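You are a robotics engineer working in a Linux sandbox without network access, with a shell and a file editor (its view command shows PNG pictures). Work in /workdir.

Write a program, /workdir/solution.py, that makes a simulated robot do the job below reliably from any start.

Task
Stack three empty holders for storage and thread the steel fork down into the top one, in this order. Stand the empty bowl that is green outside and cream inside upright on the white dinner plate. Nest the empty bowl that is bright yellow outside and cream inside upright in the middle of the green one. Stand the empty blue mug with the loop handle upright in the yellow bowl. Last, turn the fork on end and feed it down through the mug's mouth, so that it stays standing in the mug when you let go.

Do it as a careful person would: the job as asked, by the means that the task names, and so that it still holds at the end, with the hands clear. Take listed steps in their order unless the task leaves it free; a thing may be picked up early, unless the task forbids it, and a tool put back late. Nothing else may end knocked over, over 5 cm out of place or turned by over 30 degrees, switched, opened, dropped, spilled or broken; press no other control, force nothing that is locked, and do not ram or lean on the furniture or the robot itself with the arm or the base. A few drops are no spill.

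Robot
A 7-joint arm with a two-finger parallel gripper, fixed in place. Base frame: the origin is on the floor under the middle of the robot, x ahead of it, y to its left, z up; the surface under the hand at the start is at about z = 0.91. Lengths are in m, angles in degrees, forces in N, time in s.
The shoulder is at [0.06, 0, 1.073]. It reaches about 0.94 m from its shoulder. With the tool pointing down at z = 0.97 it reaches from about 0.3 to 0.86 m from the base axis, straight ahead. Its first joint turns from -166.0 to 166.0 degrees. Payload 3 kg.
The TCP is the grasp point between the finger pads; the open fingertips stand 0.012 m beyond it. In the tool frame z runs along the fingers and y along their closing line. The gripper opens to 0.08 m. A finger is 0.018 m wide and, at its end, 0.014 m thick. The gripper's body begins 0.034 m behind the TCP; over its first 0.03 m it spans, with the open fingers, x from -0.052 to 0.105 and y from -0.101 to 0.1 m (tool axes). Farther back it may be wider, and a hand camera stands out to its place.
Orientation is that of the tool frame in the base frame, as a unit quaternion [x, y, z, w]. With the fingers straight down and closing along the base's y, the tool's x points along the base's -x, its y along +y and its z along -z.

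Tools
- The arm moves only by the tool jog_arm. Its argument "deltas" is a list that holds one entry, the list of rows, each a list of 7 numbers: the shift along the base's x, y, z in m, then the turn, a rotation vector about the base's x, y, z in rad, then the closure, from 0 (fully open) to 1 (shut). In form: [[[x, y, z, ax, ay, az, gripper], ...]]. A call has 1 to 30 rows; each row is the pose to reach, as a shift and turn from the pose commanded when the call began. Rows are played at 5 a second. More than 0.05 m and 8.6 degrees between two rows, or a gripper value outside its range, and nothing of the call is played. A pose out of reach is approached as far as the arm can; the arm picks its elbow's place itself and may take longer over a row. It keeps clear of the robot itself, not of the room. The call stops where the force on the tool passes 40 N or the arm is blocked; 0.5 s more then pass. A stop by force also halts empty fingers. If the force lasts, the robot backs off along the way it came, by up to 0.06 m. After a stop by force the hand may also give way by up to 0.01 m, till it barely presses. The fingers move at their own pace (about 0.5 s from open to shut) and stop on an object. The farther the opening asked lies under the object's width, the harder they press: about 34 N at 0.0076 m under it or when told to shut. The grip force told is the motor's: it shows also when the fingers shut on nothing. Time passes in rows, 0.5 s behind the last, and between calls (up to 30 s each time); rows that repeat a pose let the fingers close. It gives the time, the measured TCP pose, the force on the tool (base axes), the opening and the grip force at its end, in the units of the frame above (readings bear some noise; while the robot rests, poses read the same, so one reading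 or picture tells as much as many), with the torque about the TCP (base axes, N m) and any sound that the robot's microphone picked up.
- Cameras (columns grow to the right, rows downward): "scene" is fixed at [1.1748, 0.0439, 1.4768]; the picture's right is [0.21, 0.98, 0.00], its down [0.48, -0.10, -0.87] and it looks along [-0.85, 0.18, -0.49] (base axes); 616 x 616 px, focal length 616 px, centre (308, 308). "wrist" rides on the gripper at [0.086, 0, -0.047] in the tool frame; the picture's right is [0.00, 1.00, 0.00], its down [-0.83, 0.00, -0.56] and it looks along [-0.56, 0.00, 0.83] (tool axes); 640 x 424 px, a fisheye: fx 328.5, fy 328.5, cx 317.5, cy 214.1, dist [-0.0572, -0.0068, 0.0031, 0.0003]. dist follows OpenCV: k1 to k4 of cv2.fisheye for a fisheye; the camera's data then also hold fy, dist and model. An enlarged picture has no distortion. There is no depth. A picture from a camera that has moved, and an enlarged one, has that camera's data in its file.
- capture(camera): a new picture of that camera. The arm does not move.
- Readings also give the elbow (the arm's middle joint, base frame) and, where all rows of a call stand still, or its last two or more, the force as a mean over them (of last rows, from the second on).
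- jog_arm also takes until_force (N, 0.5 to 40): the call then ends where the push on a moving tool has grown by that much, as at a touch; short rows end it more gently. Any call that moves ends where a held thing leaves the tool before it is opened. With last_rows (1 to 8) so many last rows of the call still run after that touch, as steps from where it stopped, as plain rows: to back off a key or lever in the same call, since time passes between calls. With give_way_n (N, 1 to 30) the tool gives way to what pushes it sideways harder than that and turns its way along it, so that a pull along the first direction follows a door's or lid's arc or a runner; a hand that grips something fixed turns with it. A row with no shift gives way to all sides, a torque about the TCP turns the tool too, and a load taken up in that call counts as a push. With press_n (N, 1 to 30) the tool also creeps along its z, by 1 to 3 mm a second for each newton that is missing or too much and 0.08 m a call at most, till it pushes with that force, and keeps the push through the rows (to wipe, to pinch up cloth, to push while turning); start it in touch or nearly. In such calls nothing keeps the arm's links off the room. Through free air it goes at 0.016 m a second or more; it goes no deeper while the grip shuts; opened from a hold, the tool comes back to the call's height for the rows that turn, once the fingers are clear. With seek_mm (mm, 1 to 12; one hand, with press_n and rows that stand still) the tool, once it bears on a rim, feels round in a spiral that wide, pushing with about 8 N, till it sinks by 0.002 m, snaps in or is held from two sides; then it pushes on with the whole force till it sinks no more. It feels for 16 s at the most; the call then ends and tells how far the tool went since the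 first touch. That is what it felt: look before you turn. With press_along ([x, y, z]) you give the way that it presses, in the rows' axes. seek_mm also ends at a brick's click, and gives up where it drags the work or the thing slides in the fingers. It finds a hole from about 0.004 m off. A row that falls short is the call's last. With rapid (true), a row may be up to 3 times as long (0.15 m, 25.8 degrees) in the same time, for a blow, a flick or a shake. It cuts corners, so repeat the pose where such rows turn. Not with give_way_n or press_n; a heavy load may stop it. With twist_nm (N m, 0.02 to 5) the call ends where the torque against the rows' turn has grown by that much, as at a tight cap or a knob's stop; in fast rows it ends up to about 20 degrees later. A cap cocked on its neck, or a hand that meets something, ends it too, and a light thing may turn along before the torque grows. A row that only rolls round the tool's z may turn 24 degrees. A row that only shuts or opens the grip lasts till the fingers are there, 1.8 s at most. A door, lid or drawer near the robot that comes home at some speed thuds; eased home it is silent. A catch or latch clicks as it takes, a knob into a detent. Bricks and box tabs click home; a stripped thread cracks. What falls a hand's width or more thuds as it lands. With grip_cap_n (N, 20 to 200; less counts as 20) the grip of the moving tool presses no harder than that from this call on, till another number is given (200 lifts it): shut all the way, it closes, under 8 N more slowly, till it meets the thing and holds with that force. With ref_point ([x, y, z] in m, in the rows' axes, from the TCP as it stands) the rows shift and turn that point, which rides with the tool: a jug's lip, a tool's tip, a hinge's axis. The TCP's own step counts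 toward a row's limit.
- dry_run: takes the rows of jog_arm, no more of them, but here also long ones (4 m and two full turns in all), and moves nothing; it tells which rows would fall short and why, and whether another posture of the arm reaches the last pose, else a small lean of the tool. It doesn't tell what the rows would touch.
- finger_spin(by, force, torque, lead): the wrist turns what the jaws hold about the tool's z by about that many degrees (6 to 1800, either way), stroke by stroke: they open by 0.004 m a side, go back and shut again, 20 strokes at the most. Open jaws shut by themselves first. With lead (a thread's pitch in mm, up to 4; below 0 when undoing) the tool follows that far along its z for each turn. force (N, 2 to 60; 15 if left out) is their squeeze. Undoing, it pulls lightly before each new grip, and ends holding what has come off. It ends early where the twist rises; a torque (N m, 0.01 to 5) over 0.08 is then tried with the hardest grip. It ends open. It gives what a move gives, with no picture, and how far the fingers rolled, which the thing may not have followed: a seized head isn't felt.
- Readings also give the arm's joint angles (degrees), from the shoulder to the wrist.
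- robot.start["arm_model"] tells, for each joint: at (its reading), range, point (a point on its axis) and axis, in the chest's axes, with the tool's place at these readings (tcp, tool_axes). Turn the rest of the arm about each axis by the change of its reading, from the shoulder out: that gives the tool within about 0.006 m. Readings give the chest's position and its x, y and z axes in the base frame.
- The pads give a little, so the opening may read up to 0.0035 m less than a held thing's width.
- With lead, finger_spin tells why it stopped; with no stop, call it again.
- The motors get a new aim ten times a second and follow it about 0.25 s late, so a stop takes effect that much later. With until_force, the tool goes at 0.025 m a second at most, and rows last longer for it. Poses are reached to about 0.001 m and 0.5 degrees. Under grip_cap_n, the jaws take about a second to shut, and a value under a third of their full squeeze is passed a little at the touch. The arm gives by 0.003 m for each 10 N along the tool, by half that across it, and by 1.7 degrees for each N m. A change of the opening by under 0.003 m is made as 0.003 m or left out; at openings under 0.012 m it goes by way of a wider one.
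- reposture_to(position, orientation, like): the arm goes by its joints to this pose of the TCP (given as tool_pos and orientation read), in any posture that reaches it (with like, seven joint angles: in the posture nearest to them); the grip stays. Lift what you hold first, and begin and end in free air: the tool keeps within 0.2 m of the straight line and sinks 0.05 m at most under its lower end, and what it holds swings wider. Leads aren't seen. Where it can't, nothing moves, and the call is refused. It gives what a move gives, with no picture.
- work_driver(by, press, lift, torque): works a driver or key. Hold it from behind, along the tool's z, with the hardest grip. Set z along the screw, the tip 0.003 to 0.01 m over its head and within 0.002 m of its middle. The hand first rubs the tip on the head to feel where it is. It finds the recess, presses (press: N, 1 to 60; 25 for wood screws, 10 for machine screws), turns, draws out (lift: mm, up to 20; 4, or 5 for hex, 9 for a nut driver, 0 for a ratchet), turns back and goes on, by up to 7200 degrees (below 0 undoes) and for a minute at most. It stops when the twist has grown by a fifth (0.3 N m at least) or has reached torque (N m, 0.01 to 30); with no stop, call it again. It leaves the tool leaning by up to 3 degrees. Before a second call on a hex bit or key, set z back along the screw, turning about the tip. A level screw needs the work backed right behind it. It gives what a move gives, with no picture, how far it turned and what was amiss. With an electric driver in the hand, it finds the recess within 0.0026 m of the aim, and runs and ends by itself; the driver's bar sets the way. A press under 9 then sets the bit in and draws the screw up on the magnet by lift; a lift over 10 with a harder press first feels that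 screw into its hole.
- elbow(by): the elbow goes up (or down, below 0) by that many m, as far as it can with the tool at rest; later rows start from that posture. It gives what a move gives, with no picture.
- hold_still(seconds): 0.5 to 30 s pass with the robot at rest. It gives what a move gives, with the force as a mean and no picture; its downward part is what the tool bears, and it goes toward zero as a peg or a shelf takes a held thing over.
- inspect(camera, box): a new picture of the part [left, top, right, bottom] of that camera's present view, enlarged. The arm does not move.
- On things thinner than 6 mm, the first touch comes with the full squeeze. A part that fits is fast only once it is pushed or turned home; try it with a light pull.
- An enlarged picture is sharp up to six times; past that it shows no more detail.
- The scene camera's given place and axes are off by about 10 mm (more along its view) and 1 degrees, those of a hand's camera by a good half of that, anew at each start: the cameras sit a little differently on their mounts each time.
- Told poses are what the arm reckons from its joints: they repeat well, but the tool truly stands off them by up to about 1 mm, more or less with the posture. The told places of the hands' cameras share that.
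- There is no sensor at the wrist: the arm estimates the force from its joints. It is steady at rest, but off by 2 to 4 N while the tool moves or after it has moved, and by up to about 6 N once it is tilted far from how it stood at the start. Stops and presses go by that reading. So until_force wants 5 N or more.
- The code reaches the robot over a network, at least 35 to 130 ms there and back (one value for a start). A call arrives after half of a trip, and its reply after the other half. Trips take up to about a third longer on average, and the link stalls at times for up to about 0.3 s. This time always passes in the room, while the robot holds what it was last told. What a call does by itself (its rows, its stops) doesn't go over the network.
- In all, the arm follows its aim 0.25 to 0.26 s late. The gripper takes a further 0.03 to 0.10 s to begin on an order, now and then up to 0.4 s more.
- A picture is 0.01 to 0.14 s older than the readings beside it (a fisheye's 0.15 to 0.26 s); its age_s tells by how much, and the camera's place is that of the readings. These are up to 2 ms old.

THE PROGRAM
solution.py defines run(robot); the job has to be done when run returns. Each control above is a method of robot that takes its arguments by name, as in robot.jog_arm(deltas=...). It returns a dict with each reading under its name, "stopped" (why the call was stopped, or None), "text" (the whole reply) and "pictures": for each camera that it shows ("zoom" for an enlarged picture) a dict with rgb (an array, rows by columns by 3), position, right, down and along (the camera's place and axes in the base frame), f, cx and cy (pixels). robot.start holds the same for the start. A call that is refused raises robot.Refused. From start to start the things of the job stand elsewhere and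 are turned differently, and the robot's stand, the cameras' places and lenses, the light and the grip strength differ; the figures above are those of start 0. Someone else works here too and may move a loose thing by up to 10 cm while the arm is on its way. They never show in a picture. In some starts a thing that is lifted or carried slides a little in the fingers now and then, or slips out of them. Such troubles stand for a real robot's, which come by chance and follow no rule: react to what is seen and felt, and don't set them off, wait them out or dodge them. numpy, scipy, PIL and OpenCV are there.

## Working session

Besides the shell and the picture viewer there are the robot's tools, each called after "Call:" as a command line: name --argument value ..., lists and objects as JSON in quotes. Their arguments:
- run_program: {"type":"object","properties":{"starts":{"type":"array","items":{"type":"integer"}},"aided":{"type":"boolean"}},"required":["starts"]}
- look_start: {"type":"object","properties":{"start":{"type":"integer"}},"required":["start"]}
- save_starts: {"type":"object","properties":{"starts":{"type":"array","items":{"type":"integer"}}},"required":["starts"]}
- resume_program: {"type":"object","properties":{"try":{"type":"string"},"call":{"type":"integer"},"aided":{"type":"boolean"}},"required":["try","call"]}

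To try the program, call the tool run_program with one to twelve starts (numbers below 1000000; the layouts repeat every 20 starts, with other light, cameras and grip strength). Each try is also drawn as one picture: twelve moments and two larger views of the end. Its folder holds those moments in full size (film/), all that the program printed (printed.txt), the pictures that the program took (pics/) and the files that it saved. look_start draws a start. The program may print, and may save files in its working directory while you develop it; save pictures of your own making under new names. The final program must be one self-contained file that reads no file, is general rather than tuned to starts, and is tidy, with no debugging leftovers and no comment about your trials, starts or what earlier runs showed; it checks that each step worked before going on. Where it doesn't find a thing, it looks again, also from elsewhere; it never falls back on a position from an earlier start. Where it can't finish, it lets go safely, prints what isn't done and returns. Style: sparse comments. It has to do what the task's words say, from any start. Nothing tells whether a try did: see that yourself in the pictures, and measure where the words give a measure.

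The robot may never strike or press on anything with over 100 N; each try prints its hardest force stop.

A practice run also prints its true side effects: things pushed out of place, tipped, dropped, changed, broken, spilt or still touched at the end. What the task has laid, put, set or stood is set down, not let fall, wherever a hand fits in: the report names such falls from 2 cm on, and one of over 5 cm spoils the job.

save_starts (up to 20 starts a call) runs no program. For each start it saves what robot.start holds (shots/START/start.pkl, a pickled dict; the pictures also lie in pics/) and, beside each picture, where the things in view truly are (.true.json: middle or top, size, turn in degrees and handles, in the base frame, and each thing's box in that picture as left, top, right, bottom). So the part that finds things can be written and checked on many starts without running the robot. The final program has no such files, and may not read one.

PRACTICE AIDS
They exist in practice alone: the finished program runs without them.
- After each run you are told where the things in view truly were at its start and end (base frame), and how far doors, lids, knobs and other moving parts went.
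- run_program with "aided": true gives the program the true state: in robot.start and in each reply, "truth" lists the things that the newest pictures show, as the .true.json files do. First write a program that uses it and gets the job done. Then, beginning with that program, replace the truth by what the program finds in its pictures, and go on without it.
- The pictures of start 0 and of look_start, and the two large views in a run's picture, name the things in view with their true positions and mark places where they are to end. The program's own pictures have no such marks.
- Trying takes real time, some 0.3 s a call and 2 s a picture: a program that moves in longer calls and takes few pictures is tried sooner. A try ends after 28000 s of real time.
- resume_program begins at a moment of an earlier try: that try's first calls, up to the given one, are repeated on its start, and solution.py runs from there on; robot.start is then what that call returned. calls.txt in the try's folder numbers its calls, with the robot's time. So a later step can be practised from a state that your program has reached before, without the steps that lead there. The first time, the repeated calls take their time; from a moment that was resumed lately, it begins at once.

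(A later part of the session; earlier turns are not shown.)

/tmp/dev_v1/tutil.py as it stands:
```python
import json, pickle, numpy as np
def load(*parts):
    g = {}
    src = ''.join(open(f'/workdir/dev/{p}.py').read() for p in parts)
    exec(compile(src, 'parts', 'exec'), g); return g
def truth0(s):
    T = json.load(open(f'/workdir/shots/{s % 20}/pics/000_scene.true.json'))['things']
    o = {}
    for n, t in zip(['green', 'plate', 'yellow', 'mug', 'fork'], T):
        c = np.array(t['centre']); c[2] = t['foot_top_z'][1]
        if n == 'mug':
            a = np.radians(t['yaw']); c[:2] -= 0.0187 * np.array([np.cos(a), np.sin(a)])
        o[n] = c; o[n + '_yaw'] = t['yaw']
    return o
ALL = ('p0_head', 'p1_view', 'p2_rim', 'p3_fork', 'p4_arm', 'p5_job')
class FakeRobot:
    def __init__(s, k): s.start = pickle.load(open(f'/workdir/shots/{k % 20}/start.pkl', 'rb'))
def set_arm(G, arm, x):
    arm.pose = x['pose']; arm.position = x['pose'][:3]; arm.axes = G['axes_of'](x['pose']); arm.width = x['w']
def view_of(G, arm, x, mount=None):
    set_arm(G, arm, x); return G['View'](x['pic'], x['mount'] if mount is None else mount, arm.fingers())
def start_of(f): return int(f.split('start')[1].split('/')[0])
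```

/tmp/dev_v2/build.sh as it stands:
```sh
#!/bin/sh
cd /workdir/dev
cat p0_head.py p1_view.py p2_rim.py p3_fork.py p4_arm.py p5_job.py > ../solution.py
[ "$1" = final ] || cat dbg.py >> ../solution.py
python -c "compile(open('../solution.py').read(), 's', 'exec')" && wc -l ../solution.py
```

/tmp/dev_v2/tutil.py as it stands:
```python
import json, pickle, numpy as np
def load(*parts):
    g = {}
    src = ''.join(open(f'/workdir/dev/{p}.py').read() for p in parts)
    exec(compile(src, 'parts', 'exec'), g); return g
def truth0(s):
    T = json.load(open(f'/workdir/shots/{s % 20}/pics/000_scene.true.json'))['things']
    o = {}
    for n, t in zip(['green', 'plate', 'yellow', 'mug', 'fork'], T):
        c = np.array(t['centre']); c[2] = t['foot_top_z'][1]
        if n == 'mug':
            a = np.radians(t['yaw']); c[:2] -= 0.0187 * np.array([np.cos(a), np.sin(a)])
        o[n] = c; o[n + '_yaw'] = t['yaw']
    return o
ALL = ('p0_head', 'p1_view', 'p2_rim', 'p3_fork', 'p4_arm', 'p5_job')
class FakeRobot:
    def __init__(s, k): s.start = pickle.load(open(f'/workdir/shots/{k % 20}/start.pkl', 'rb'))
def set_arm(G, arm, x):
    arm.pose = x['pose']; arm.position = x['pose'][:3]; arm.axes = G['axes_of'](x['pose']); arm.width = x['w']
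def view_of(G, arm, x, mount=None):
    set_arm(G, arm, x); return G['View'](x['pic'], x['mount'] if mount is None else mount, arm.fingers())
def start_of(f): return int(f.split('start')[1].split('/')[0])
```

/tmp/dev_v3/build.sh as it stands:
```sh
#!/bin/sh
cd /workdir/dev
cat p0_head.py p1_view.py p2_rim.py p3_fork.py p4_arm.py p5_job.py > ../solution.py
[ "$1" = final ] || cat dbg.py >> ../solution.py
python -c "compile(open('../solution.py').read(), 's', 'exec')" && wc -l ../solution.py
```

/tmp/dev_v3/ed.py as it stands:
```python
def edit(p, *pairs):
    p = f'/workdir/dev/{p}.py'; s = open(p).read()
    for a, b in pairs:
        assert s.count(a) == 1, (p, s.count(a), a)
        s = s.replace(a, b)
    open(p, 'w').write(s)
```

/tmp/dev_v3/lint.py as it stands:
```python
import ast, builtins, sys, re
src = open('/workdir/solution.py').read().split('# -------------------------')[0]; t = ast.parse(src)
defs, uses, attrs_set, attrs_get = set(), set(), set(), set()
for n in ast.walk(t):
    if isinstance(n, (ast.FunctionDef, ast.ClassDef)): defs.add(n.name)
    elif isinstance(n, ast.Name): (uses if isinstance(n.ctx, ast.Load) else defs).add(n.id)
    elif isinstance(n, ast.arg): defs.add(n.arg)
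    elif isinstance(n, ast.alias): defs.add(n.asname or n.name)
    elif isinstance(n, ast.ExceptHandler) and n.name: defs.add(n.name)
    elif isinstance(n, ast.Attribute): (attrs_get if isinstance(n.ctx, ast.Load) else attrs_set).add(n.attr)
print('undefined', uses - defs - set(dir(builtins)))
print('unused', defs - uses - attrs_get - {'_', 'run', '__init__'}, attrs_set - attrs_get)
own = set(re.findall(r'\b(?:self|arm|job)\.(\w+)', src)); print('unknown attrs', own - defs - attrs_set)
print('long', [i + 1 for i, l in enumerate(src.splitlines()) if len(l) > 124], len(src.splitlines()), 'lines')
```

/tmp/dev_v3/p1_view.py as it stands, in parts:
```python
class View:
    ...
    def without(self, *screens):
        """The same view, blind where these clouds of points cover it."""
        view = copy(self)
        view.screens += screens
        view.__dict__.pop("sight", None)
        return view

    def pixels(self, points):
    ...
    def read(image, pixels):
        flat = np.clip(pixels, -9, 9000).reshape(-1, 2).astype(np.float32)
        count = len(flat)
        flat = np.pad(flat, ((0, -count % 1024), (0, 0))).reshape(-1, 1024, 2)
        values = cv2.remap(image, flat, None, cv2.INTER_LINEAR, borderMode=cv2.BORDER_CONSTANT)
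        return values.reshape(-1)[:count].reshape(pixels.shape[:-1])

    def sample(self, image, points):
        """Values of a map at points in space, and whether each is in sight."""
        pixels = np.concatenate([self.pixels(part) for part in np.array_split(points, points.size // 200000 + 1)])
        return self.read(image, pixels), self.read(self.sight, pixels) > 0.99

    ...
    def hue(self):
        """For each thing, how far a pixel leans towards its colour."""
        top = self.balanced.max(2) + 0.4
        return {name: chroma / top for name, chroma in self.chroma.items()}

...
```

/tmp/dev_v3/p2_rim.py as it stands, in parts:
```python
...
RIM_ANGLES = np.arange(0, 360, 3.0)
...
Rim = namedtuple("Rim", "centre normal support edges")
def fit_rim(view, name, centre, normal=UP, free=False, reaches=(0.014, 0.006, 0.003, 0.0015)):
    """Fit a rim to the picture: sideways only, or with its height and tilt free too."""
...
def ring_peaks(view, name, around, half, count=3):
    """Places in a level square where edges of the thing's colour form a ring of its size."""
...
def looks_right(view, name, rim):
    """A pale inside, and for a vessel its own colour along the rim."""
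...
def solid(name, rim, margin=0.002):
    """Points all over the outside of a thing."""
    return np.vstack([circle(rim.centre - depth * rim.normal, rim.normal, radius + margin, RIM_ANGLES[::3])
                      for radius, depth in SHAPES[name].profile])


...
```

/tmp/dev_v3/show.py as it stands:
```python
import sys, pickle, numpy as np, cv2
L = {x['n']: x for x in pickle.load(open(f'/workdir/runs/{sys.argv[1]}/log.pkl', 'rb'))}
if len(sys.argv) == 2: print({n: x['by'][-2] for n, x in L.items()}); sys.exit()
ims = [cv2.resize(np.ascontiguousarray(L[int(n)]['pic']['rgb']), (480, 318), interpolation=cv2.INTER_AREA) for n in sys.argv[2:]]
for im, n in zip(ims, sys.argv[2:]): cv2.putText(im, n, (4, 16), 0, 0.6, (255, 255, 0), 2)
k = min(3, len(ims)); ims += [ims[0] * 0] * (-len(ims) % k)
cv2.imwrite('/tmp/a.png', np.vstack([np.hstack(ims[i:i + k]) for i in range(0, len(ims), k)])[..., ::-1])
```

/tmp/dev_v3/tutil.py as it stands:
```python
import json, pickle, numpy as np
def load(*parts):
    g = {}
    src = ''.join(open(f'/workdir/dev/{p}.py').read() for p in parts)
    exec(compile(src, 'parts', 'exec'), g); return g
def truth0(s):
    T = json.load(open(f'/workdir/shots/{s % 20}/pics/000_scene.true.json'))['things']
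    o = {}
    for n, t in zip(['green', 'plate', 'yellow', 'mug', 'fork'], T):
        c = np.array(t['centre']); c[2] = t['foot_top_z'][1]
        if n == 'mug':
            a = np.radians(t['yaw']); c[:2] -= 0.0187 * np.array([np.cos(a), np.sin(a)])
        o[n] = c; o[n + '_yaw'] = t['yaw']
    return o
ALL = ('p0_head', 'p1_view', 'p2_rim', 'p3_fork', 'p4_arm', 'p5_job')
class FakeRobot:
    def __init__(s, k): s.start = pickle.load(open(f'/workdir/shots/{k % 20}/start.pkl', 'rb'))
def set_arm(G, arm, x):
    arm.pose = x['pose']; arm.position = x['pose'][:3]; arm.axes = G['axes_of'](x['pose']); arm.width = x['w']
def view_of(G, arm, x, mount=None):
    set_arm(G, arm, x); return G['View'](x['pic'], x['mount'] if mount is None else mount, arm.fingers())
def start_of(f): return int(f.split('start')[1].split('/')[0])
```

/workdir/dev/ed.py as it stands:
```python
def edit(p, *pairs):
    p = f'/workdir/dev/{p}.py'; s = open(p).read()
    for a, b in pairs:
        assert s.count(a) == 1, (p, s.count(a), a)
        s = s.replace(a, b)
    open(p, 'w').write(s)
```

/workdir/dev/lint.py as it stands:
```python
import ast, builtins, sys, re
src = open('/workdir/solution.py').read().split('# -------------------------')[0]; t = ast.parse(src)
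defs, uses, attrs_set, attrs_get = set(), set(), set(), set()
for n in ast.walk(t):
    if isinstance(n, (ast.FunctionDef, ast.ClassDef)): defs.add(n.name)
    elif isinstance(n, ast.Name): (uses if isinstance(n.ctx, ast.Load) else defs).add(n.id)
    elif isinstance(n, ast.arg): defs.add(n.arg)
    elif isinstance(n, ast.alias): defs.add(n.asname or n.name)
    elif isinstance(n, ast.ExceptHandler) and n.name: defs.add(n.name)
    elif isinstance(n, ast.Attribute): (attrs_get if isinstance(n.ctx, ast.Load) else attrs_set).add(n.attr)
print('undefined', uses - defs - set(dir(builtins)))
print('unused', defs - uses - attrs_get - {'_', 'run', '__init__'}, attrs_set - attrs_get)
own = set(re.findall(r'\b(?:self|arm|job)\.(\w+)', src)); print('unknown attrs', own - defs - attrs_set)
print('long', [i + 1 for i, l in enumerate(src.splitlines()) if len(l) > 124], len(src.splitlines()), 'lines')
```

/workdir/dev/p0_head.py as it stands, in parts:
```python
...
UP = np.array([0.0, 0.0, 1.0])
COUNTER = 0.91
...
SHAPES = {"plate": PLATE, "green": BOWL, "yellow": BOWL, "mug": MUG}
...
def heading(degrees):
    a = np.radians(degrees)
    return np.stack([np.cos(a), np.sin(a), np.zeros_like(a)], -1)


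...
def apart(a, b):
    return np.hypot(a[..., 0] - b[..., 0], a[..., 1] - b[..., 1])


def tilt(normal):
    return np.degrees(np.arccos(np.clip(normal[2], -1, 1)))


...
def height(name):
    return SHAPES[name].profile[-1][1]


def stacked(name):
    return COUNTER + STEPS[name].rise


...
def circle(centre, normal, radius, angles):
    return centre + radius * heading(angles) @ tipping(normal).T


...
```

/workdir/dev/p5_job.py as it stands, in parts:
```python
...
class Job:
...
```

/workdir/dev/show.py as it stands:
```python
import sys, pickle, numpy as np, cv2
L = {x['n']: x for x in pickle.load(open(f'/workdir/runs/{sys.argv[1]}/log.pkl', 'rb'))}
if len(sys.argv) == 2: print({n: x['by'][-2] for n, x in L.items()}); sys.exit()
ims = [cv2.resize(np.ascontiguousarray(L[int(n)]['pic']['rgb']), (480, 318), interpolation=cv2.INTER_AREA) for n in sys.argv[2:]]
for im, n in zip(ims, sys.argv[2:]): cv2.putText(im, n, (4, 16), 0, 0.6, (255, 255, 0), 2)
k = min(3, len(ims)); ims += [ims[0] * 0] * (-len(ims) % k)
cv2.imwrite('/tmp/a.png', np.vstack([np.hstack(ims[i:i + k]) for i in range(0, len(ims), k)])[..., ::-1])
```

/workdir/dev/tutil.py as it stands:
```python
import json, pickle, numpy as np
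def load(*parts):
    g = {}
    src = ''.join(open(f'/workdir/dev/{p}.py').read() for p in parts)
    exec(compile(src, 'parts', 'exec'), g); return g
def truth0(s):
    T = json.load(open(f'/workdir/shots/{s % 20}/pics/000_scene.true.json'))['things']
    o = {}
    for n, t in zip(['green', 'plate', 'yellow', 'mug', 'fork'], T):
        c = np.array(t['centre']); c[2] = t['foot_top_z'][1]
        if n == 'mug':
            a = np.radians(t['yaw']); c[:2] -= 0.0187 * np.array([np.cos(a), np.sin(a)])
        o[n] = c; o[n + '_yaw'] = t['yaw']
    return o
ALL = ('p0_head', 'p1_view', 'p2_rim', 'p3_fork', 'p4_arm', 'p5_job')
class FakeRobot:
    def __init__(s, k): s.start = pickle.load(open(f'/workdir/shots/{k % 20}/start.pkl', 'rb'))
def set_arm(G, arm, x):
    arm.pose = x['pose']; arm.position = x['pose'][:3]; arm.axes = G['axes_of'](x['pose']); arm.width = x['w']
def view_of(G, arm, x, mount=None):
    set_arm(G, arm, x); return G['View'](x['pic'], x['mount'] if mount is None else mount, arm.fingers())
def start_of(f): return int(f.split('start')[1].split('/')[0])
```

```bash
cd /workdir && python - <<'EOF'
import sys; sys.path.insert(0, 'dev')
from tutil import *
G = load(*ALL); globals().update(G)
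L = {x['n']: x for x in pickle.load(open('runs/031_start53/log.pkl', 'rb'))}; j = Job(FakeRobot(53)); ims = []
for n in (52, 56):
    x = L[n]; v = view_of(G, j.arm, x); around = np.r_[x['rims']['green'][0][:2], stacked('yellow')]
    for peak in ring_peaks(v, 'yellow', around, 0.04):
        r = fit_rim(v, 'yellow', peak, free=True, reaches=(0.008, 0.004, 0.002, 0.0015))
        print(n, peak.round(3), r and (r.centre.round(3), round(tilt(r.normal)), round(r.support, 2), len(r.edges.angles), looks_right(v, 'yellow', r)))
    ims.append(cv2.resize(v.rgb[40:360, 160:480], None, fx=2, fy=2))
cv2.imwrite('/tmp/a.png', np.hstack(ims)[..., ::-1])
EOF
```

```text
52 [0.56  0.358 1.009] (array([0.559, 0.358, 1.008]), 1, np.float64(1.0), 120, np.False_)
52 [0.545 0.355 1.009] (array([0.562, 0.354, 1.025]), 19, np.float64(0.54), 65, np.True_)
52 [0.547 0.34  1.009] (array([0.558, 0.358, 1.034]), 16, np.float64(0.54), 65, np.False_)
56 [0.561 0.359 1.009] (array([0.56 , 0.358, 1.008]), 1, np.float64(1.0), 120, np.True_)
56 [0.546 0.356 1.009] (array([0.562, 0.354, 1.028]), 21, np.float64(0.55), 66, np.True_)
```

View /tmp/a.png

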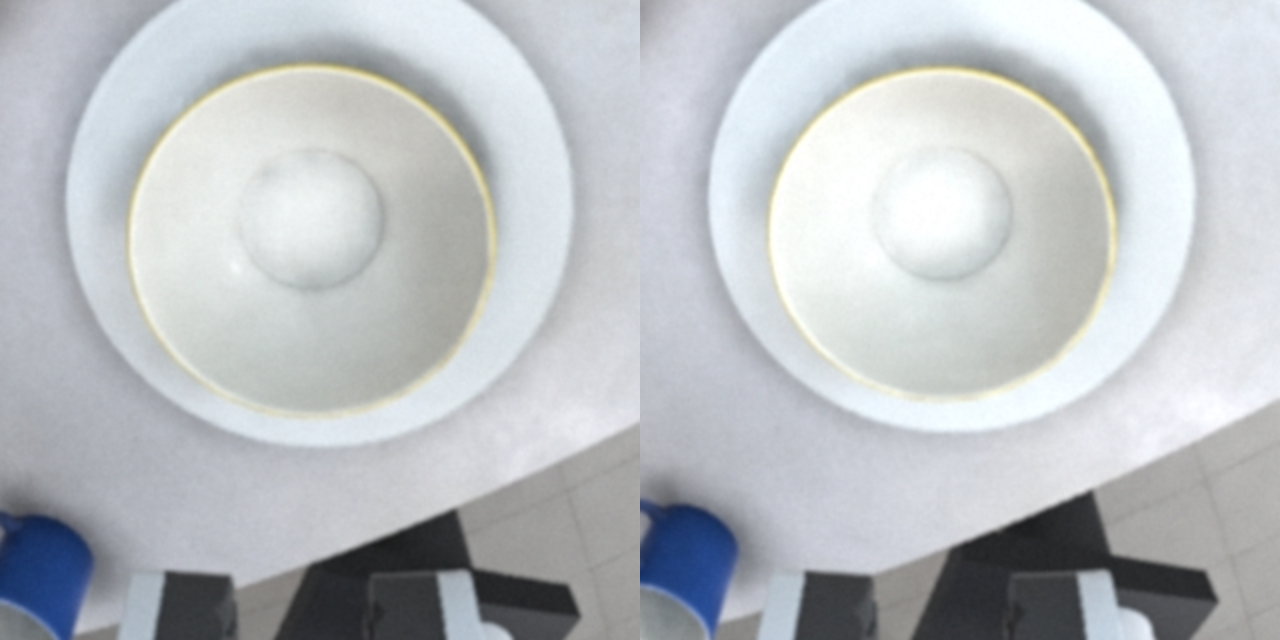

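```bash
cd /workdir && cat > dev/t32.py <<'EOF'
# colour gains of true rims (own name) and of rims of the other bowl (wrong name)
import sys, glob, time; sys.path.insert(0, 'dev')
from tutil import *
G = load(*ALL); globals().update(G)
out = []
for f in sorted(sum((glob.glob(f'runs/{p}/log.pkl') for p in sys.argv[2:]), []), key=start_of):
    L = pickle.load(open(f, 'rb')); j = Job(FakeRobot(start_of(f))); mount = L[-1]['mount']
    for x in L:
        if x['by'][-2] != 'peer' or 'sweep' in x['by'] or len(x['truth']) < 4: continue
        v = view_of(G, j.arm, x, mount); T = x['truth']; cs = {}
        for n in ('green', 'yellow', 'mug'):
            c = np.array(T[n]['centre'], float); c[2] += height(n) / 2
            if n == 'mug': c -= 0.0187 * heading(T[n]['yaw'])
            cs[n] = c
        for n, c in cs.items():
            if np.linalg.norm(v.position - c) > 0.42 or (n == 'green' and apart(c, cs['yellow']) < 0.05): continue
            w = v.without(solid('mug', Rim(cs['mug'], UP, 0, None))) if n != 'mug' else v
            for name in ((n,) if n == 'mug' else ('green', 'yellow')):
                rim = fit_rim(w, name, c, free=True, reaches=(0.008, 0.004, 0.002, 0.0015))
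                if not rim or rim.support < 0.5 or len(rim.edges.angles) < 30: continue
                lines = rim.edges.pixels[:, None] + np.array([-4.0, 0, 1, 2, 3, 6])[:, None] * rim.edges.normals[:, None]
                out.append(dict(f=f[5:-8], n=x['n'], true=n, name=name, hues={o: v.read(h, lines) for o, h in v.hue.items()}, glare=(v.read(v.rgb[..., 0], lines[:, 0]) > 245).mean()))
pickle.dump(out, open(sys.argv[1], 'wb'))
EOF
(timeout 570 python dev/t32.py /tmp/g1.pkl '031_*' '025_*' '028_*' &  timeout 570 python dev/t32.py /tmp/g2.pkl '023_*' '024_*' '022_*' '021_*'; wait); cat > dev/t33.py <<'EOF'
import pickle, numpy as np
C = pickle.load(open('/tmp/g1.pkl', 'rb')) + pickle.load(open('/tmp/g2.pkl', 'rb'))
def now(c):
    g = {o: np.percentile(h[:, 1:5].max(1) - np.maximum(h[:, 0], 0), 75) for o, h in c['hues'].items()}
    return (g.pop(c['name']) - max(0, *g.values())) / (1 - 0.6 * c['glare'])
def bowls(c):
    g = {o: np.percentile(h[:, 1:5].max(1) - np.maximum(h[:, 0], 0), 75) for o, h in c['hues'].items()}
    if c['name'] != 'mug': g.pop('mug')
    return (g.pop(c['name']) - max(0, *g.values())) / (1 - 0.6 * c['glare'])
for fn in (now, bowls):
    for name in ('green', 'yellow', 'mug'):
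        t = sorted((round(float(fn(c)), 3), c['f'], c['n']) for c in C if c['name'] == name == c['true']); f = sorted(round(float(fn(c)), 3) for c in C if c['name'] == name != c['true'])
        print(fn.__name__, name, len(t), [a[0] for a in t[:10]], t[len(t) // 2][0], t[0], '| false', len(f), f[-5:])
EOF
python dev/t33.py
```

```text
now green 203 [0.05, 0.052, 0.054, 0.056, 0.057, 0.057, 0.059, 0.06, 0.06, 0.06] 0.091 (0.05, '023_start14', 29) | false 220 [-0.096, -0.095, -0.094, -0.086, -0.005]
now yellow 376 [0.083, 0.084, 0.086, 0.087, 0.087, 0.088, 0.092, 0.093, 0.094, 0.094] 0.141 (0.083, '024_start21', 64) | false 144 [-0.04, -0.038, -0.036, -0.035, -0.034]
now mug 295 [0.106, 0.112, 0.114, 0.117, 0.119, 0.12, 0.121, 0.121, 0.122, 0.122] 0.202 (0.106, '023_start28', 122) | false 0 []
bowls green 203 [0.05, 0.052, 0.054, 0.056, 0.057, 0.057, 0.059, 0.06, 0.06, 0.06] 0.091 (0.05, '023_start14', 29) | false 220 [-0.096, -0.095, -0.094, -0.086, -0.005]
bowls yellow 376 [0.083, 0.084, 0.086, 0.087, 0.087, 0.088, 0.092, 0.093, 0.094, 0.094] 0.141 (0.083, '024_start21', 64) | false 144 [-0.04, -0.038, -0.036, -0.035, -0.034]
bowls mug 295 [0.106, 0.112, 0.114, 0.117, 0.119, 0.12, 0.121, 0.121, 0.122, 0.122] 0.202 (0.106, '023_start28', 122) | false 0 []
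```

```bash
cd /workdir && cat > dev/t34.py <<'EOF'
# false rims that pass all but the colour test
import sys, glob, time; sys.path.insert(0, 'dev')
from tutil import *
G = load(*ALL); globals().update(G)
for f in sorted(sum((glob.glob(f'runs/{p}/log.pkl') for p in sys.argv[1:]), []), key=start_of):
    L = pickle.load(open(f, 'rb')); j = Job(FakeRobot(start_of(f))); mount = L[-1]['mount']
    for x in L:
        if x['by'][-2] != 'peer' or len(x['truth']) < 4: continue
        v = view_of(G, j.arm, x, mount); T = x['truth']; name = 'yellow'
        middle = np.r_[(v.position + 0.35 * v.axes[:, 2])[:2], COUNTER + height(name)]
        for peak in ring_peaks(v, name, middle, 0.4, 4):
            if apart(peak, np.array(T[name]['centre'])) < 0.04: continue
            rim = fit_rim(v, name, peak, free=True, reaches=(0.008, 0.004, 0.002, 0.0015))
            if not (rim and rim.support > 0.5 and len(rim.edges.angles) >= 30 and abs(rim.centre[2] - middle[2]) < 0.025 and tilt(rim.normal) < 25): continue
            if apart(rim.centre, np.array(T[name]['centre'])) < 0.04: continue
            inside = np.vstack([circle(rim.centre, rim.normal, k * SHAPES[name].seam, RIM_ANGLES) for k in (0.85, 0.6, 0.3)])
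            vivid, seen = v.sample(v.vivid, inside)
            if not seen.any() or np.percentile(vivid[seen], 70) > 0.18: continue
            lines = rim.edges.pixels[:, None] + np.array([-4.0, 0, 1, 2, 3])[:, None] * rim.edges.normals[:, None]
            hues = {other: v.read(hue, lines) for other, hue in v.hue.items()}
            gains = {other: np.percentile(h[:, 1:].max(1) - np.maximum(h[:, 0], 0), 75) for other, h in hues.items()}
            glare = (v.read(v.rgb[..., 0], lines[:, 0]) > 245).mean()
            g = (gains.pop(name) - max(0, *gains.values())) / (1 - 0.6 * glare)
            if g > 0.02: print(f[5:-8], x['n'], rim.centre.round(2), round(rim.support, 2), round(g, 3), flush=True)
EOF
(timeout 570 python dev/t34.py '031_*' '025_*' > /tmp/o1 &  timeout 570 python dev/t34.py '023_*' '024_*' > /tmp/o2; wait); cat /tmp/o1 /tmp/o2 | sort -k7 -n | awk '{print $NF, $0}' | sort -n | tail -12
```

```text
0.043 025_start33 70 [0.64 0.63 1.  ] 0.52 0.043
0.043 025_start39 2 [0.24 0.71 0.99] 0.51 0.043
0.044 023_start25 131 [0.6  0.71 0.96] 0.52 0.044
0.044 024_start22 8 [0.77 0.26 0.97] 0.58 0.044
0.046 025_start33 32 [0.64 0.63 0.99] 0.53 0.046
0.046 031_start54 12 [0.6  0.67 0.98] 0.59 0.046
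0.047 025_start39 114 [0.59 0.67 1.  ] 0.63 0.047
0.048 023_start16 11 [0.6  0.67 0.98] 0.52 0.048
0.052 031_start54 34 [0.64 0.64 0.99] 0.51 0.052
0.054 025_start42 18 [0.57 0.7  0.99] 0.51 0.054
0.058 023_start14 149 [0.61 0.65 0.99] 0.51 0.058
0.06 025_start31 16 [0.53 0.69 0.99] 0.52 0.06
```

```bash
cd /workdir/dev && python - <<'EOF'
from ed import edit
edit('p2_rim', ('"yellow": 0.11,', '"yellow": 0.072,'),
('''            and abs(rim.centre[2] - around[2]) < 0.025 and tilt(rim.normal) < 25 and looks_right(view, name, rim)]
    if not fits:
        return None
    rim = max(fits, key=lambda rim: rim.support * len(rim.edges.angles))
''', '''            and abs(rim.centre[2] - around[2]) < 0.025 and tilt(rim.normal) < 25]
    fits.sort(key=lambda rim: -rim.support * len(rim.edges.angles))
    distinct = (rim for k, rim in enumerate(fits) if all(apart(rim.centre, better.centre) > 0.02 for better in fits[:k]))
    rim = next((rim for rim in distinct if looks_right(view, name, rim)), None)
    if not rim:
        return None
'''))
EOF
cd .. && sh dev/build.sh && python dev/lint.py
```

```text
1400 ../solution.py
undefined set()
unused set() set()
unknown attrs {'__dict__', 'inward'}
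long [] 1294 lines
```

Call:
run_program --starts '[55,56,57,58,59,60,61,62,63,64,65,66]' --aided true

```text
start 55: the program ran to its end; ended at 287 s after 138 calls; force stops 0; side effects: none; picture: runs/032_start55/film.png
truly, at the start (base frame, m): cereal bowl middle [0.424, 0.632, 0.944], turned -64.0 degrees; dinner plate middle [0.528, 0.394, 0.922], turned -45.0 degrees; cereal bowl middle [0.669, 0.103, 0.944], turned 133.0 degrees; mug middle [0.262, 0.512, 0.957], turned -35.0 degrees; fork middle [0.21, 0.783, 0.921], turned 141.0 degrees
truly, at the end (base frame, m): cereal bowl middle [0.53, 0.393, 0.95], turned -68.0 degrees; dinner plate middle [0.528, 0.394, 0.922], turned -45.0 degrees; cereal bowl middle [0.531, 0.392, 0.975], turned 53.0 degrees; mug middle [0.541, 0.386, 1.002], turned -35.0 degrees; fork middle [0.565, 0.396, 1.056], turned 176.0 degrees
truly, parts that move: left pan cupboard door turns from 0 (shut) to 108 (open) degrees: 0 at the start, 0 to 0 on the way, 0 at the end
Trying again: the load slipped out of the fingers; Trying again: the fingers missed the fork
cpu 32

start 56: the program ran to its end; ended at 217 s after 104 calls; force stops 0; side effects: none; picture: runs/032_start56/film.png
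truly, at the start (base frame, m): cereal bowl middle [0.4, 0.585, 0.944], turned 148.0 degrees; dinner plate middle [0.528, 0.323, 0.922], turned -45.0 degrees; cereal bowl middle [0.637, 0.073, 0.944], turned 51.0 degrees; mug middle [0.243, 0.488, 0.957], turned 142.0 degrees; fork middle [0.19, 0.577, 0.921], turned 52.0 degrees; cheese bowl middle [0.346, 0.785, 0.946], turned -45.0 degrees
truly, at the end (base frame, m): cereal bowl middle [0.521, 0.326, 0.95], turned 146.0 degrees; dinner plate middle [0.528, 0.323, 0.922], turned -45.0 degrees; cereal bowl middle [0.521, 0.328, 0.975], turned 47.0 degrees; mug middle [0.511, 0.336, 1.001], turned 141.0 degrees; fork middle [0.499, 0.327, 1.041], turned -6.0 degrees
truly, parts that move: top worktop unit drawer slides from 0 (shut) to 475 (open) mm: 0 at the start, 0 to 0 on the way, 0 at the end; left pan cupboard door turns from 0 (shut) to 108 (open) degrees: 0 at the start, 0 to 0 on the way, 0 at the end
Trying again: the green bowl is no longer where it was
cpu 30

start 57: the program ran to its end; ended at 203 s after 98 calls; force stops 0; side effects: none; picture: runs/032_start57/film.png
truly, at the start (base frame, m): cereal bowl middle [0.39, 0.615, 0.944], turned 132.0 degrees; dinner plate middle [0.564, 0.359, 0.922], turned -45.0 degrees; cereal bowl middle [0.73, 0.195, 0.944], turned -129.0 degrees; mug middle [0.244, 0.5, 0.957], turned -180.0 degrees; fork middle [0.176, 0.595, 0.921], turned 54.0 degrees
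truly, at the end (base frame, m): cereal bowl middle [0.564, 0.36, 0.95], turned 92.0 degrees; dinner plate middle [0.564, 0.359, 0.922], turned -45.0 degrees; cereal bowl middle [0.56, 0.361, 0.975], turned -124.0 degrees; mug middle [0.548, 0.362, 1.001], turned 176.0 degrees; fork middle [0.54, 0.367, 1.041], turned -13.0 degrees

cpu 27

start 58: the program ran to its end; ended at 199 s after 97 calls; force stops 0; side effects: none; picture: runs/032_start58/film.png
truly, at the start (base frame, m): cereal bowl middle [0.44, 0.561, 0.944], turned -138.0 degrees; dinner plate middle [0.528, 0.323, 0.922], turned -45.0 degrees; cereal bowl middle [0.674, 0.114, 0.944], turned -41.0 degrees; mug middle [0.222, 0.449, 0.957], turned -30.0 degrees; fork middle [0.258, 0.545, 0.921], turned -37.0 degrees
truly, at the end (base frame, m): cereal bowl middle [0.531, 0.326, 0.95], turned -155.0 degrees; dinner plate middle [0.528, 0.323, 0.922], turned -45.0 degrees; cereal bowl middle [0.531, 0.328, 0.975], turned -33.0 degrees; mug middle [0.543, 0.321, 1.001], turned -34.0 degrees; fork middle [0.553, 0.326, 1.041], turned 168.0 degrees; ramekin middle [0.817, 0.287, 0.939], turned -45.0 degrees
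truly, parts that move: top worktop unit drawer slides from 0 (shut) to 475 (open) mm: 0 at the start, 0 to 0 on the way, 0 at the end; left pan cupboard door turns from 0 (shut) to 108 (open) degrees: 0 at the start, 0 to 0 on the way, 0 at the end

cpu 30

start 59: the program ran to its end; ended at 254 s after 116 calls; force stops 0; side effects: none; picture: runs/032_start59/film.png
truly, at the start (base frame, m): cereal bowl middle [0.351, 0.612, 0.944], turned -158.0 degrees; dinner plate middle [0.475, 0.3, 0.922], turned -42.0 degrees; cereal bowl middle [0.655, 0.093, 0.944], turned -134.0 degrees; mug middle [0.194, 0.713, 0.957], turned 135.0 degrees; fork middle [0.088, 0.704, 0.921], turned -40.0 degrees
truly, at the end (base frame, m): cereal bowl middle [0.472, 0.297, 0.95], turned 162.0 degrees; dinner plate middle [0.475, 0.3, 0.922], turned -42.0 degrees; cereal bowl middle [0.473, 0.297, 0.975], turned -138.0 degrees; mug middle [0.464, 0.305, 1.001], turned 141.0 degrees; fork middle [0.455, 0.308, 1.041], turned -29.0 degrees
truly, parts that move: top worktop unit drawer slides from 0 (shut) to 475 (open) mm: 0 at the start, 0 to 0 on the way, 0 at the end; second worktop unit drawer slides from 0 (shut) to 475 (open) mm: 0 at the start, 0 to 0 on the way, 0 at the end

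cpu 35

start 60: the program ran to its end; ended at 237 s after 111 calls; force stops 0; side effects: none; picture: runs/032_start60/film.png
truly, at the start (base frame, m): cereal bowl middle [0.386, 0.482, 0.944], turned 161.0 degrees; dinner plate middle [0.528, 0.252, 0.922], turned -45.0 degrees; cereal bowl middle [0.686, 0.12, 0.944], turned -45.0 degrees; mug middle [0.203, 0.384, 0.957], turned 134.0 degrees; fork middle [0.191, 0.536, 0.921], turned -137.0 degrees
truly, at the end (base frame, m): cereal bowl middle [0.528, 0.252, 0.95], turned 149.0 degrees; dinner plate middle [0.528, 0.252, 0.922], turned -45.0 degrees; cereal bowl middle [0.525, 0.254, 0.975], turned -40.0 degrees; mug middle [0.518, 0.263, 1.002], turned 126.0 degrees; fork middle [0.511, 0.269, 1.042], turned -49.0 degrees

cpu 31

start 61: the program ran to its end; ended at 206 s after 97 calls; force stops 0; side effects: none; picture: runs/032_start61/film.png
truly, at the start (base frame, m): cereal bowl middle [0.44, 0.571, 0.944], turned 137.0 degrees; dinner plate middle [0.564, 0.359, 0.922], turned -45.0 degrees; cereal bowl middle [0.708, 0.125, 0.944], turned 137.0 degrees; mug middle [0.254, 0.524, 0.957], turned -10.0 degrees; fork middle [0.166, 0.721, 0.921], turned 26.0 degrees
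truly, at the end (base frame, m): cereal bowl middle [0.565, 0.358, 0.95], turned 116.0 degrees; dinner plate middle [0.564, 0.359, 0.922], turned -45.0 degrees; cereal bowl middle [0.567, 0.357, 0.975], turned 142.0 degrees; mug middle [0.579, 0.354, 1.001], turned -16.0 degrees; fork middle [0.587, 0.365, 1.042], turned -162.0 degrees
truly, parts that move: top worktop unit drawer slides from 0 (shut) to 475 (open) mm: 0 at the start, 0 to 0 on the way, 0 at the end

cpu 29

start 62: the program ran to its end; ended at 275 s after 127 calls; force stops 0; side effects: none; picture: runs/032_start62/film.png
truly, at the start (base frame, m): cereal bowl middle [0.36, 0.632, 0.944], turned -133.0 degrees; dinner plate middle [0.457, 0.304, 0.922], turned -43.0 degrees; cereal bowl middle [0.627, 0.097, 0.944], turned 4.0 degrees; mug middle [0.18, 0.545, 0.957], turned 133.0 degrees; fork middle [0.173, 0.774, 0.921], turned -32.0 degrees
truly, at the end (base frame, m): cereal bowl middle [0.455, 0.304, 0.95], turned -157.0 degrees; dinner plate middle [0.457, 0.304, 0.922], turned -43.0 degrees; cereal bowl middle [0.456, 0.303, 0.975], turned 0.0 degrees; mug middle [0.448, 0.312, 1.002], turned 131.0 degrees; fork middle [0.436, 0.31, 1.042], turned -28.0 degrees
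truly, parts that move: top worktop unit drawer slides from 0 (shut) to 475 (open) mm: 0 at the start, 0 to 0 on the way, 0 at the end

cpu 35

start 63: the program ran to its end; ended at 209 s after 95 calls; force stops 0; side effects: none; picture: runs/032_start63/film.png
truly, at the start (base frame, m): cereal bowl middle [0.661, 0.168, 0.944], turned 21.0 degrees; dinner plate middle [0.552, -0.095, 0.922], turned -90.0 degrees; cereal bowl middle [0.502, -0.359, 0.944], turned -23.0 degrees; mug middle [0.452, 0.135, 0.957], turned 45.0 degrees; fork middle [0.437, 0.369, 0.921], turned -114.0 degrees
truly, at the end (base frame, m): cereal bowl middle [0.555, -0.096, 0.95], turned 14.0 degrees; dinner plate middle [0.552, -0.095, 0.922], turned -90.0 degrees; cereal bowl middle [0.556, -0.098, 0.975], turned -14.0 degrees; mug middle [0.565, -0.089, 1.001], turned 47.0 degrees; fork middle [0.565, -0.079, 1.041], turned -115.0 degrees
truly, parts that move: top worktop unit drawer slides from 0 (shut) to 475 (open) mm: 0 at the start, 0 to 0 on the way, 0 at the end

cpu 31

start 64: the program ran to its end; ended at 217 s after 104 calls; force stops 0; side effects: none; picture: runs/032_start64/film.png
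truly, at the start (base frame, m): cereal bowl middle [0.39, 0.546, 0.944], turned -132.0 degrees; dinner plate middle [0.493, 0.288, 0.922], turned -45.0 degrees; cereal bowl middle [0.622, 0.079, 0.944], turned 137.0 degrees; mug middle [0.205, 0.427, 0.957], turned 91.0 degrees; fork middle [0.059, 0.607, 0.921], turned -107.0 degrees
truly, at the end (base frame, m): cereal bowl middle [0.494, 0.288, 0.95], turned -156.0 degrees; dinner plate middle [0.493, 0.288, 0.922], turned -45.0 degrees; cereal bowl middle [0.495, 0.287, 0.975], turned 145.0 degrees; mug middle [0.497, 0.3, 1.001], turned 87.0 degrees; fork middle [0.507, 0.307, 1.041], turned -109.0 degrees
truly, parts that move: top worktop unit drawer slides from 0 (shut) to 475 (open) mm: 0 at the start, 0 to 0 on the way, 0 at the end; second worktop unit drawer slides from 0 (shut) to 475 (open) mm: 0 at the start, 0 to 0 on the way, 0 at the end
Trying again: the mug is no longer where it was
cpu 31

start 65: the program ran to its end; ended at 226 s after 110 calls; force stops 0; side effects: none; picture: runs/032_start65/film.png
truly, at the start (base frame, m): cereal bowl middle [0.363, 0.602, 0.944], turned 147.0 degrees; dinner plate middle [0.474, 0.342, 0.922], turned -146.0 degrees; cereal bowl middle [0.653, 0.166, 0.944], turned -137.0 degrees; mug middle [0.232, 0.513, 0.957], turned -60.0 degrees; fork middle [0.141, 0.675, 0.921], turned -173.0 degrees
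truly, at the end (base frame, m): cereal bowl middle [0.477, 0.343, 0.95], turned 126.0 degrees; dinner plate middle [0.474, 0.342, 0.922], turned -145.0 degrees; cereal bowl middle [0.476, 0.342, 0.975], turned -129.0 degrees; mug middle [0.483, 0.332, 1.002], turned -63.0 degrees; fork middle [0.501, 0.344, 1.041], turned 174.0 degrees; ramekin middle [0.781, 0.322, 0.939], turned -45.0 degrees
truly, parts that move: top worktop unit drawer slides from 0 (shut) to 475 (open) mm: 0 at the start, 0 to 0 on the way, 0 at the end; second worktop unit drawer slides from 0 (shut) to 475 (open) mm: 0 at the start, 0 to 0 on the way, 0 at the end
Trying again: the fingers missed the fork
cpu 29

start 66: the program ran to its end; ended at 202 s after 87 calls; force stops 0; side effects: none; picture: runs/032_start66/film.png
truly, at the start (base frame, m): cereal bowl middle [0.316, 0.568, 0.944], turned -80.0 degrees; dinner plate middle [0.526, 0.354, 0.922], turned -44.0 degrees; cereal bowl middle [0.605, 0.068, 0.944], turned 141.0 degrees; mug middle [0.188, 0.409, 0.957], turned 28.0 degrees; fork middle [0.157, 0.597, 0.921], turned -134.0 degrees
truly, at the end (base frame, m): cereal bowl middle [0.413, 0.473, 0.957], turned -94.0 degrees; dinner plate middle [0.526, 0.353, 0.922], turned -44.0 degrees; cereal bowl middle [0.605, 0.068, 0.944], turned 141.0 degrees; mug middle [0.188, 0.409, 0.957], turned 28.0 degrees; fork middle [0.157, 0.597, 0.921], turned -134.0 degrees
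Trying again: the load slipped out of the fingers; Trying again: the green bowl is no longer where it was; Not done: green bowl, yellow bowl, mug, fork (the green bowl
cpu 31
```

```bash
cd /workdir && cut -c1-210 runs/032_start66/trace.txt | tail -n +2; python dev/show.py 032_start66; echo; sed -n '/seek_fork/,$p' runs/032_start55/trace.txt | cut -c1-190; echo; grep -B3 -A4 "missed the fork" runs/032_start65/trace.txt | cut -c1-170
```

```text
 15   54.6 check False w 0.08 yaw 180  green sup 1.00 tilt 0/0 e [ 0. -1.  0.] |
 22   66.9 pick  w 0.0042 yaw 171  green sup 0.66 tilt 0/1 e [ 1.  1. -1.] |
      route [5 5 5 7 7 7 7 7]
      ! call 23 stop stopped in row 14: the held thing left the tool; the commanded pose is now the measured on at [0.474, 0.3937, 1.0466] F [0.5, -0.5, -0.2] w 0.0
Trying again: the load slipped out of the fingers
 26   74.3 put_back  w 0.02 yaw 164 
      ~ green moved [ 0.098 -0.093  0.012] tilt 31
 32   89.1 check False w 0.02 yaw -65  green sup 0.97 tilt 18/31 e [-9.  4. -6.] |
 34   92.7 pick raised Trouble('the green bowl is no longer where it was')
Trying again: the green bowl is no longer where it was
 36   95.4 put_back  w 0.036 yaw -51 
 85  199.6 check raised Lost("the green bowl can't be found standing upright")
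 87  202.1 put_back  w 0.036 yaw 165 
Not done: green bowl, yellow bowl, mug, fork (the green bowl can't be found standing upright)
{2: 'peer', 4: 'peer', 6: 'peer', 9: 'peer', 11: 'peer', 13: 'peer', 15: 'peer', 17: 'pick', 19: 'pick', 22: 'pick', 28: 'peer', 30: 'peer', 32: 'peer', 34: 'pick', 38: 'peer', 40: 'peer', 42: 'peer', 45: 'peer', 48: 'peer', 51: 'peer', 54: 'peer', 57: 'peer', 61: 'peer', 65: 'peer', 67: 'peer', 70: 'peer', 73: 'peer', 76: 'peer', 79: 'peer', 82: 'peer', 85: 'peer'}

 87  175.8 seek_fork  w 0.0198 yaw 118  fork sc 0.64 e [-2.  2. -0.] yaw -0 tilt 0/0 |
      cost 3.16 extra 2.87
 87  175.8 plan_fork ([1.0, 25.0, 0.0, -0.064], 3.16) w 0.0198 yaw 118 
      cost 2.97 extra 2.91
 87  175.8 plan_fork ([-1.0, 0.0, 11.0, -0.005], 2.97) w 0.0198 yaw 118 
 94  193.5 pick_fork raised Blocked('the fingers missed the fork')
Trying again: the fingers missed the fork
 97  197.5 put_back  w 0.02 yaw 67 
 97  197.5 fork_stands False w 0.02 yaw 67  mug sup 1.00 tilt 4/1 e [ 2. -3.  4.] h -2 | yellow sup 0.93 tilt 0/0 e [ 0. -2.  0.] |
      ~ fork moved [ 0.     0.001 -0.009] tilt 175
 99  200.3 seek_fork  w 0.02 yaw 67  fork sc 0.61 e [ 7. -4.  9.] yaw 1 tilt 0/175 |
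      cost 3.09 extra 2.90
 99  200.3 plan_fork ([1.0, 25.0, 0.0, -0.064], 3.09) w 0.02 yaw 67 
      cost 3.45 extra 3.13
 99  200.3 plan_fork ([1.0, 15.0, 0.0, 0.0], 3.45) w 0.02 yaw 67 
107  223.6 pick_fork  w 0.006 yaw -108  fork sc 0.60 hold [-4. -0. 14.] ang 15.0 e [-1.  5.  9.] yaw 1 tilt 0/175 |
      route [10 10 10 10 10 13 16 16 13 10  7  4  4  4  4  4  4]
114  241.9 put_back  w 0.0198 yaw 69 
114  241.9 fork_stands False w 0.0198 yaw 69  mug sup 1.00 tilt 4/1 e [ 2. -3.  4.] h -2 | yellow sup 0.93 tilt 0/0 e [ 0. -2.  0.] |
      ~ fork moved [ 0.016 -0.129  0.   ] tilt 175
116  243.7 seek_fork  w 0.0198 yaw 73  fork sc 0.64 e [ 2. -3.  9.] yaw -0 tilt 0/175 |
116  243.7 plan_fork ([1.0, 25.0, 0.0, -0.064], 0.01) w 0.0198 yaw 73 
123  258.6 pick_fork  w 0.0096 yaw 65  fork sc 0.57 hold [51. -0. 41.] ang 25.1 e [ 1. -4.  9.] yaw 0 tilt 0/175 |
124  258.6 check_fork  w 0.0096 yaw 65  fork sc 0.69 hold [52.  0. 43.] ang 25.1 e [ 2. -4.  8.] yaw 0 tilt 0/175 |
126  261.9 check_fork  w 0.0096 yaw 65  fork sc 0.81 hold [50.  1. 41.] ang 24.6 e [-0. -2.  8.] yaw 0 tilt 1/175 |
129  271.7 check_fork  w 0.0096 yaw -42  fork sc 0.74 hold [48.  1. 41.] ang 25.6 e [-12.   5.   8.] yaw 1 tilt 71/109 |
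130  271.7 glance [0.6   0.33  1.048] w 0.0096 yaw -42 
136  283.8 stand_fork  w 0.0196 yaw -46 
      ~ fork moved [-0.014  0.013 -0.116] tilt 110
      standing score 0.81
138  286.6 fork_stands True w 0.0196 yaw -47  mug sup 1.00 tilt 5/2 e [2. 1. 3.] h 3 | yellow sup 0.85 tilt 0/0 e [ 0. -0.  0.] |

      cost 2.36 extra 2.17
 75  156.0 plan_fork ([1.0, 30.0, 0.0, -0.058], 2.36) w 0.0203 yaw 87 
 75  156.0 plan_fork ([-1.0, 28.0, 0.0, 0.0], 0.02) w 0.0203 yaw 87 
 82  170.9 pick_fork raised Blocked('the fingers missed the fork')
Trying again: the fingers missed the fork
 85  175.1 put_back  w 0.02 yaw 107 
 85  175.1 fork_stands False w 0.02 yaw 107  mug sup 1.00 tilt 0/0 e [ 1. -0. -2.] h -2 | yellow sup 0.93 tilt 0/0 e [2. 1. 0.] |
      ~ fork moved [-0.067  0.023  0.   ] tilt 0
 87  177.1 seek_fork  w 0.02 yaw 102  fork sc 0.65 e [-0. -2. -0.] yaw 0 tilt 0/0 |
```

```bash
cd /workdir && python dev/show.py 032_start66 28 30 32 34 38 40
```

```text
(no output)
```

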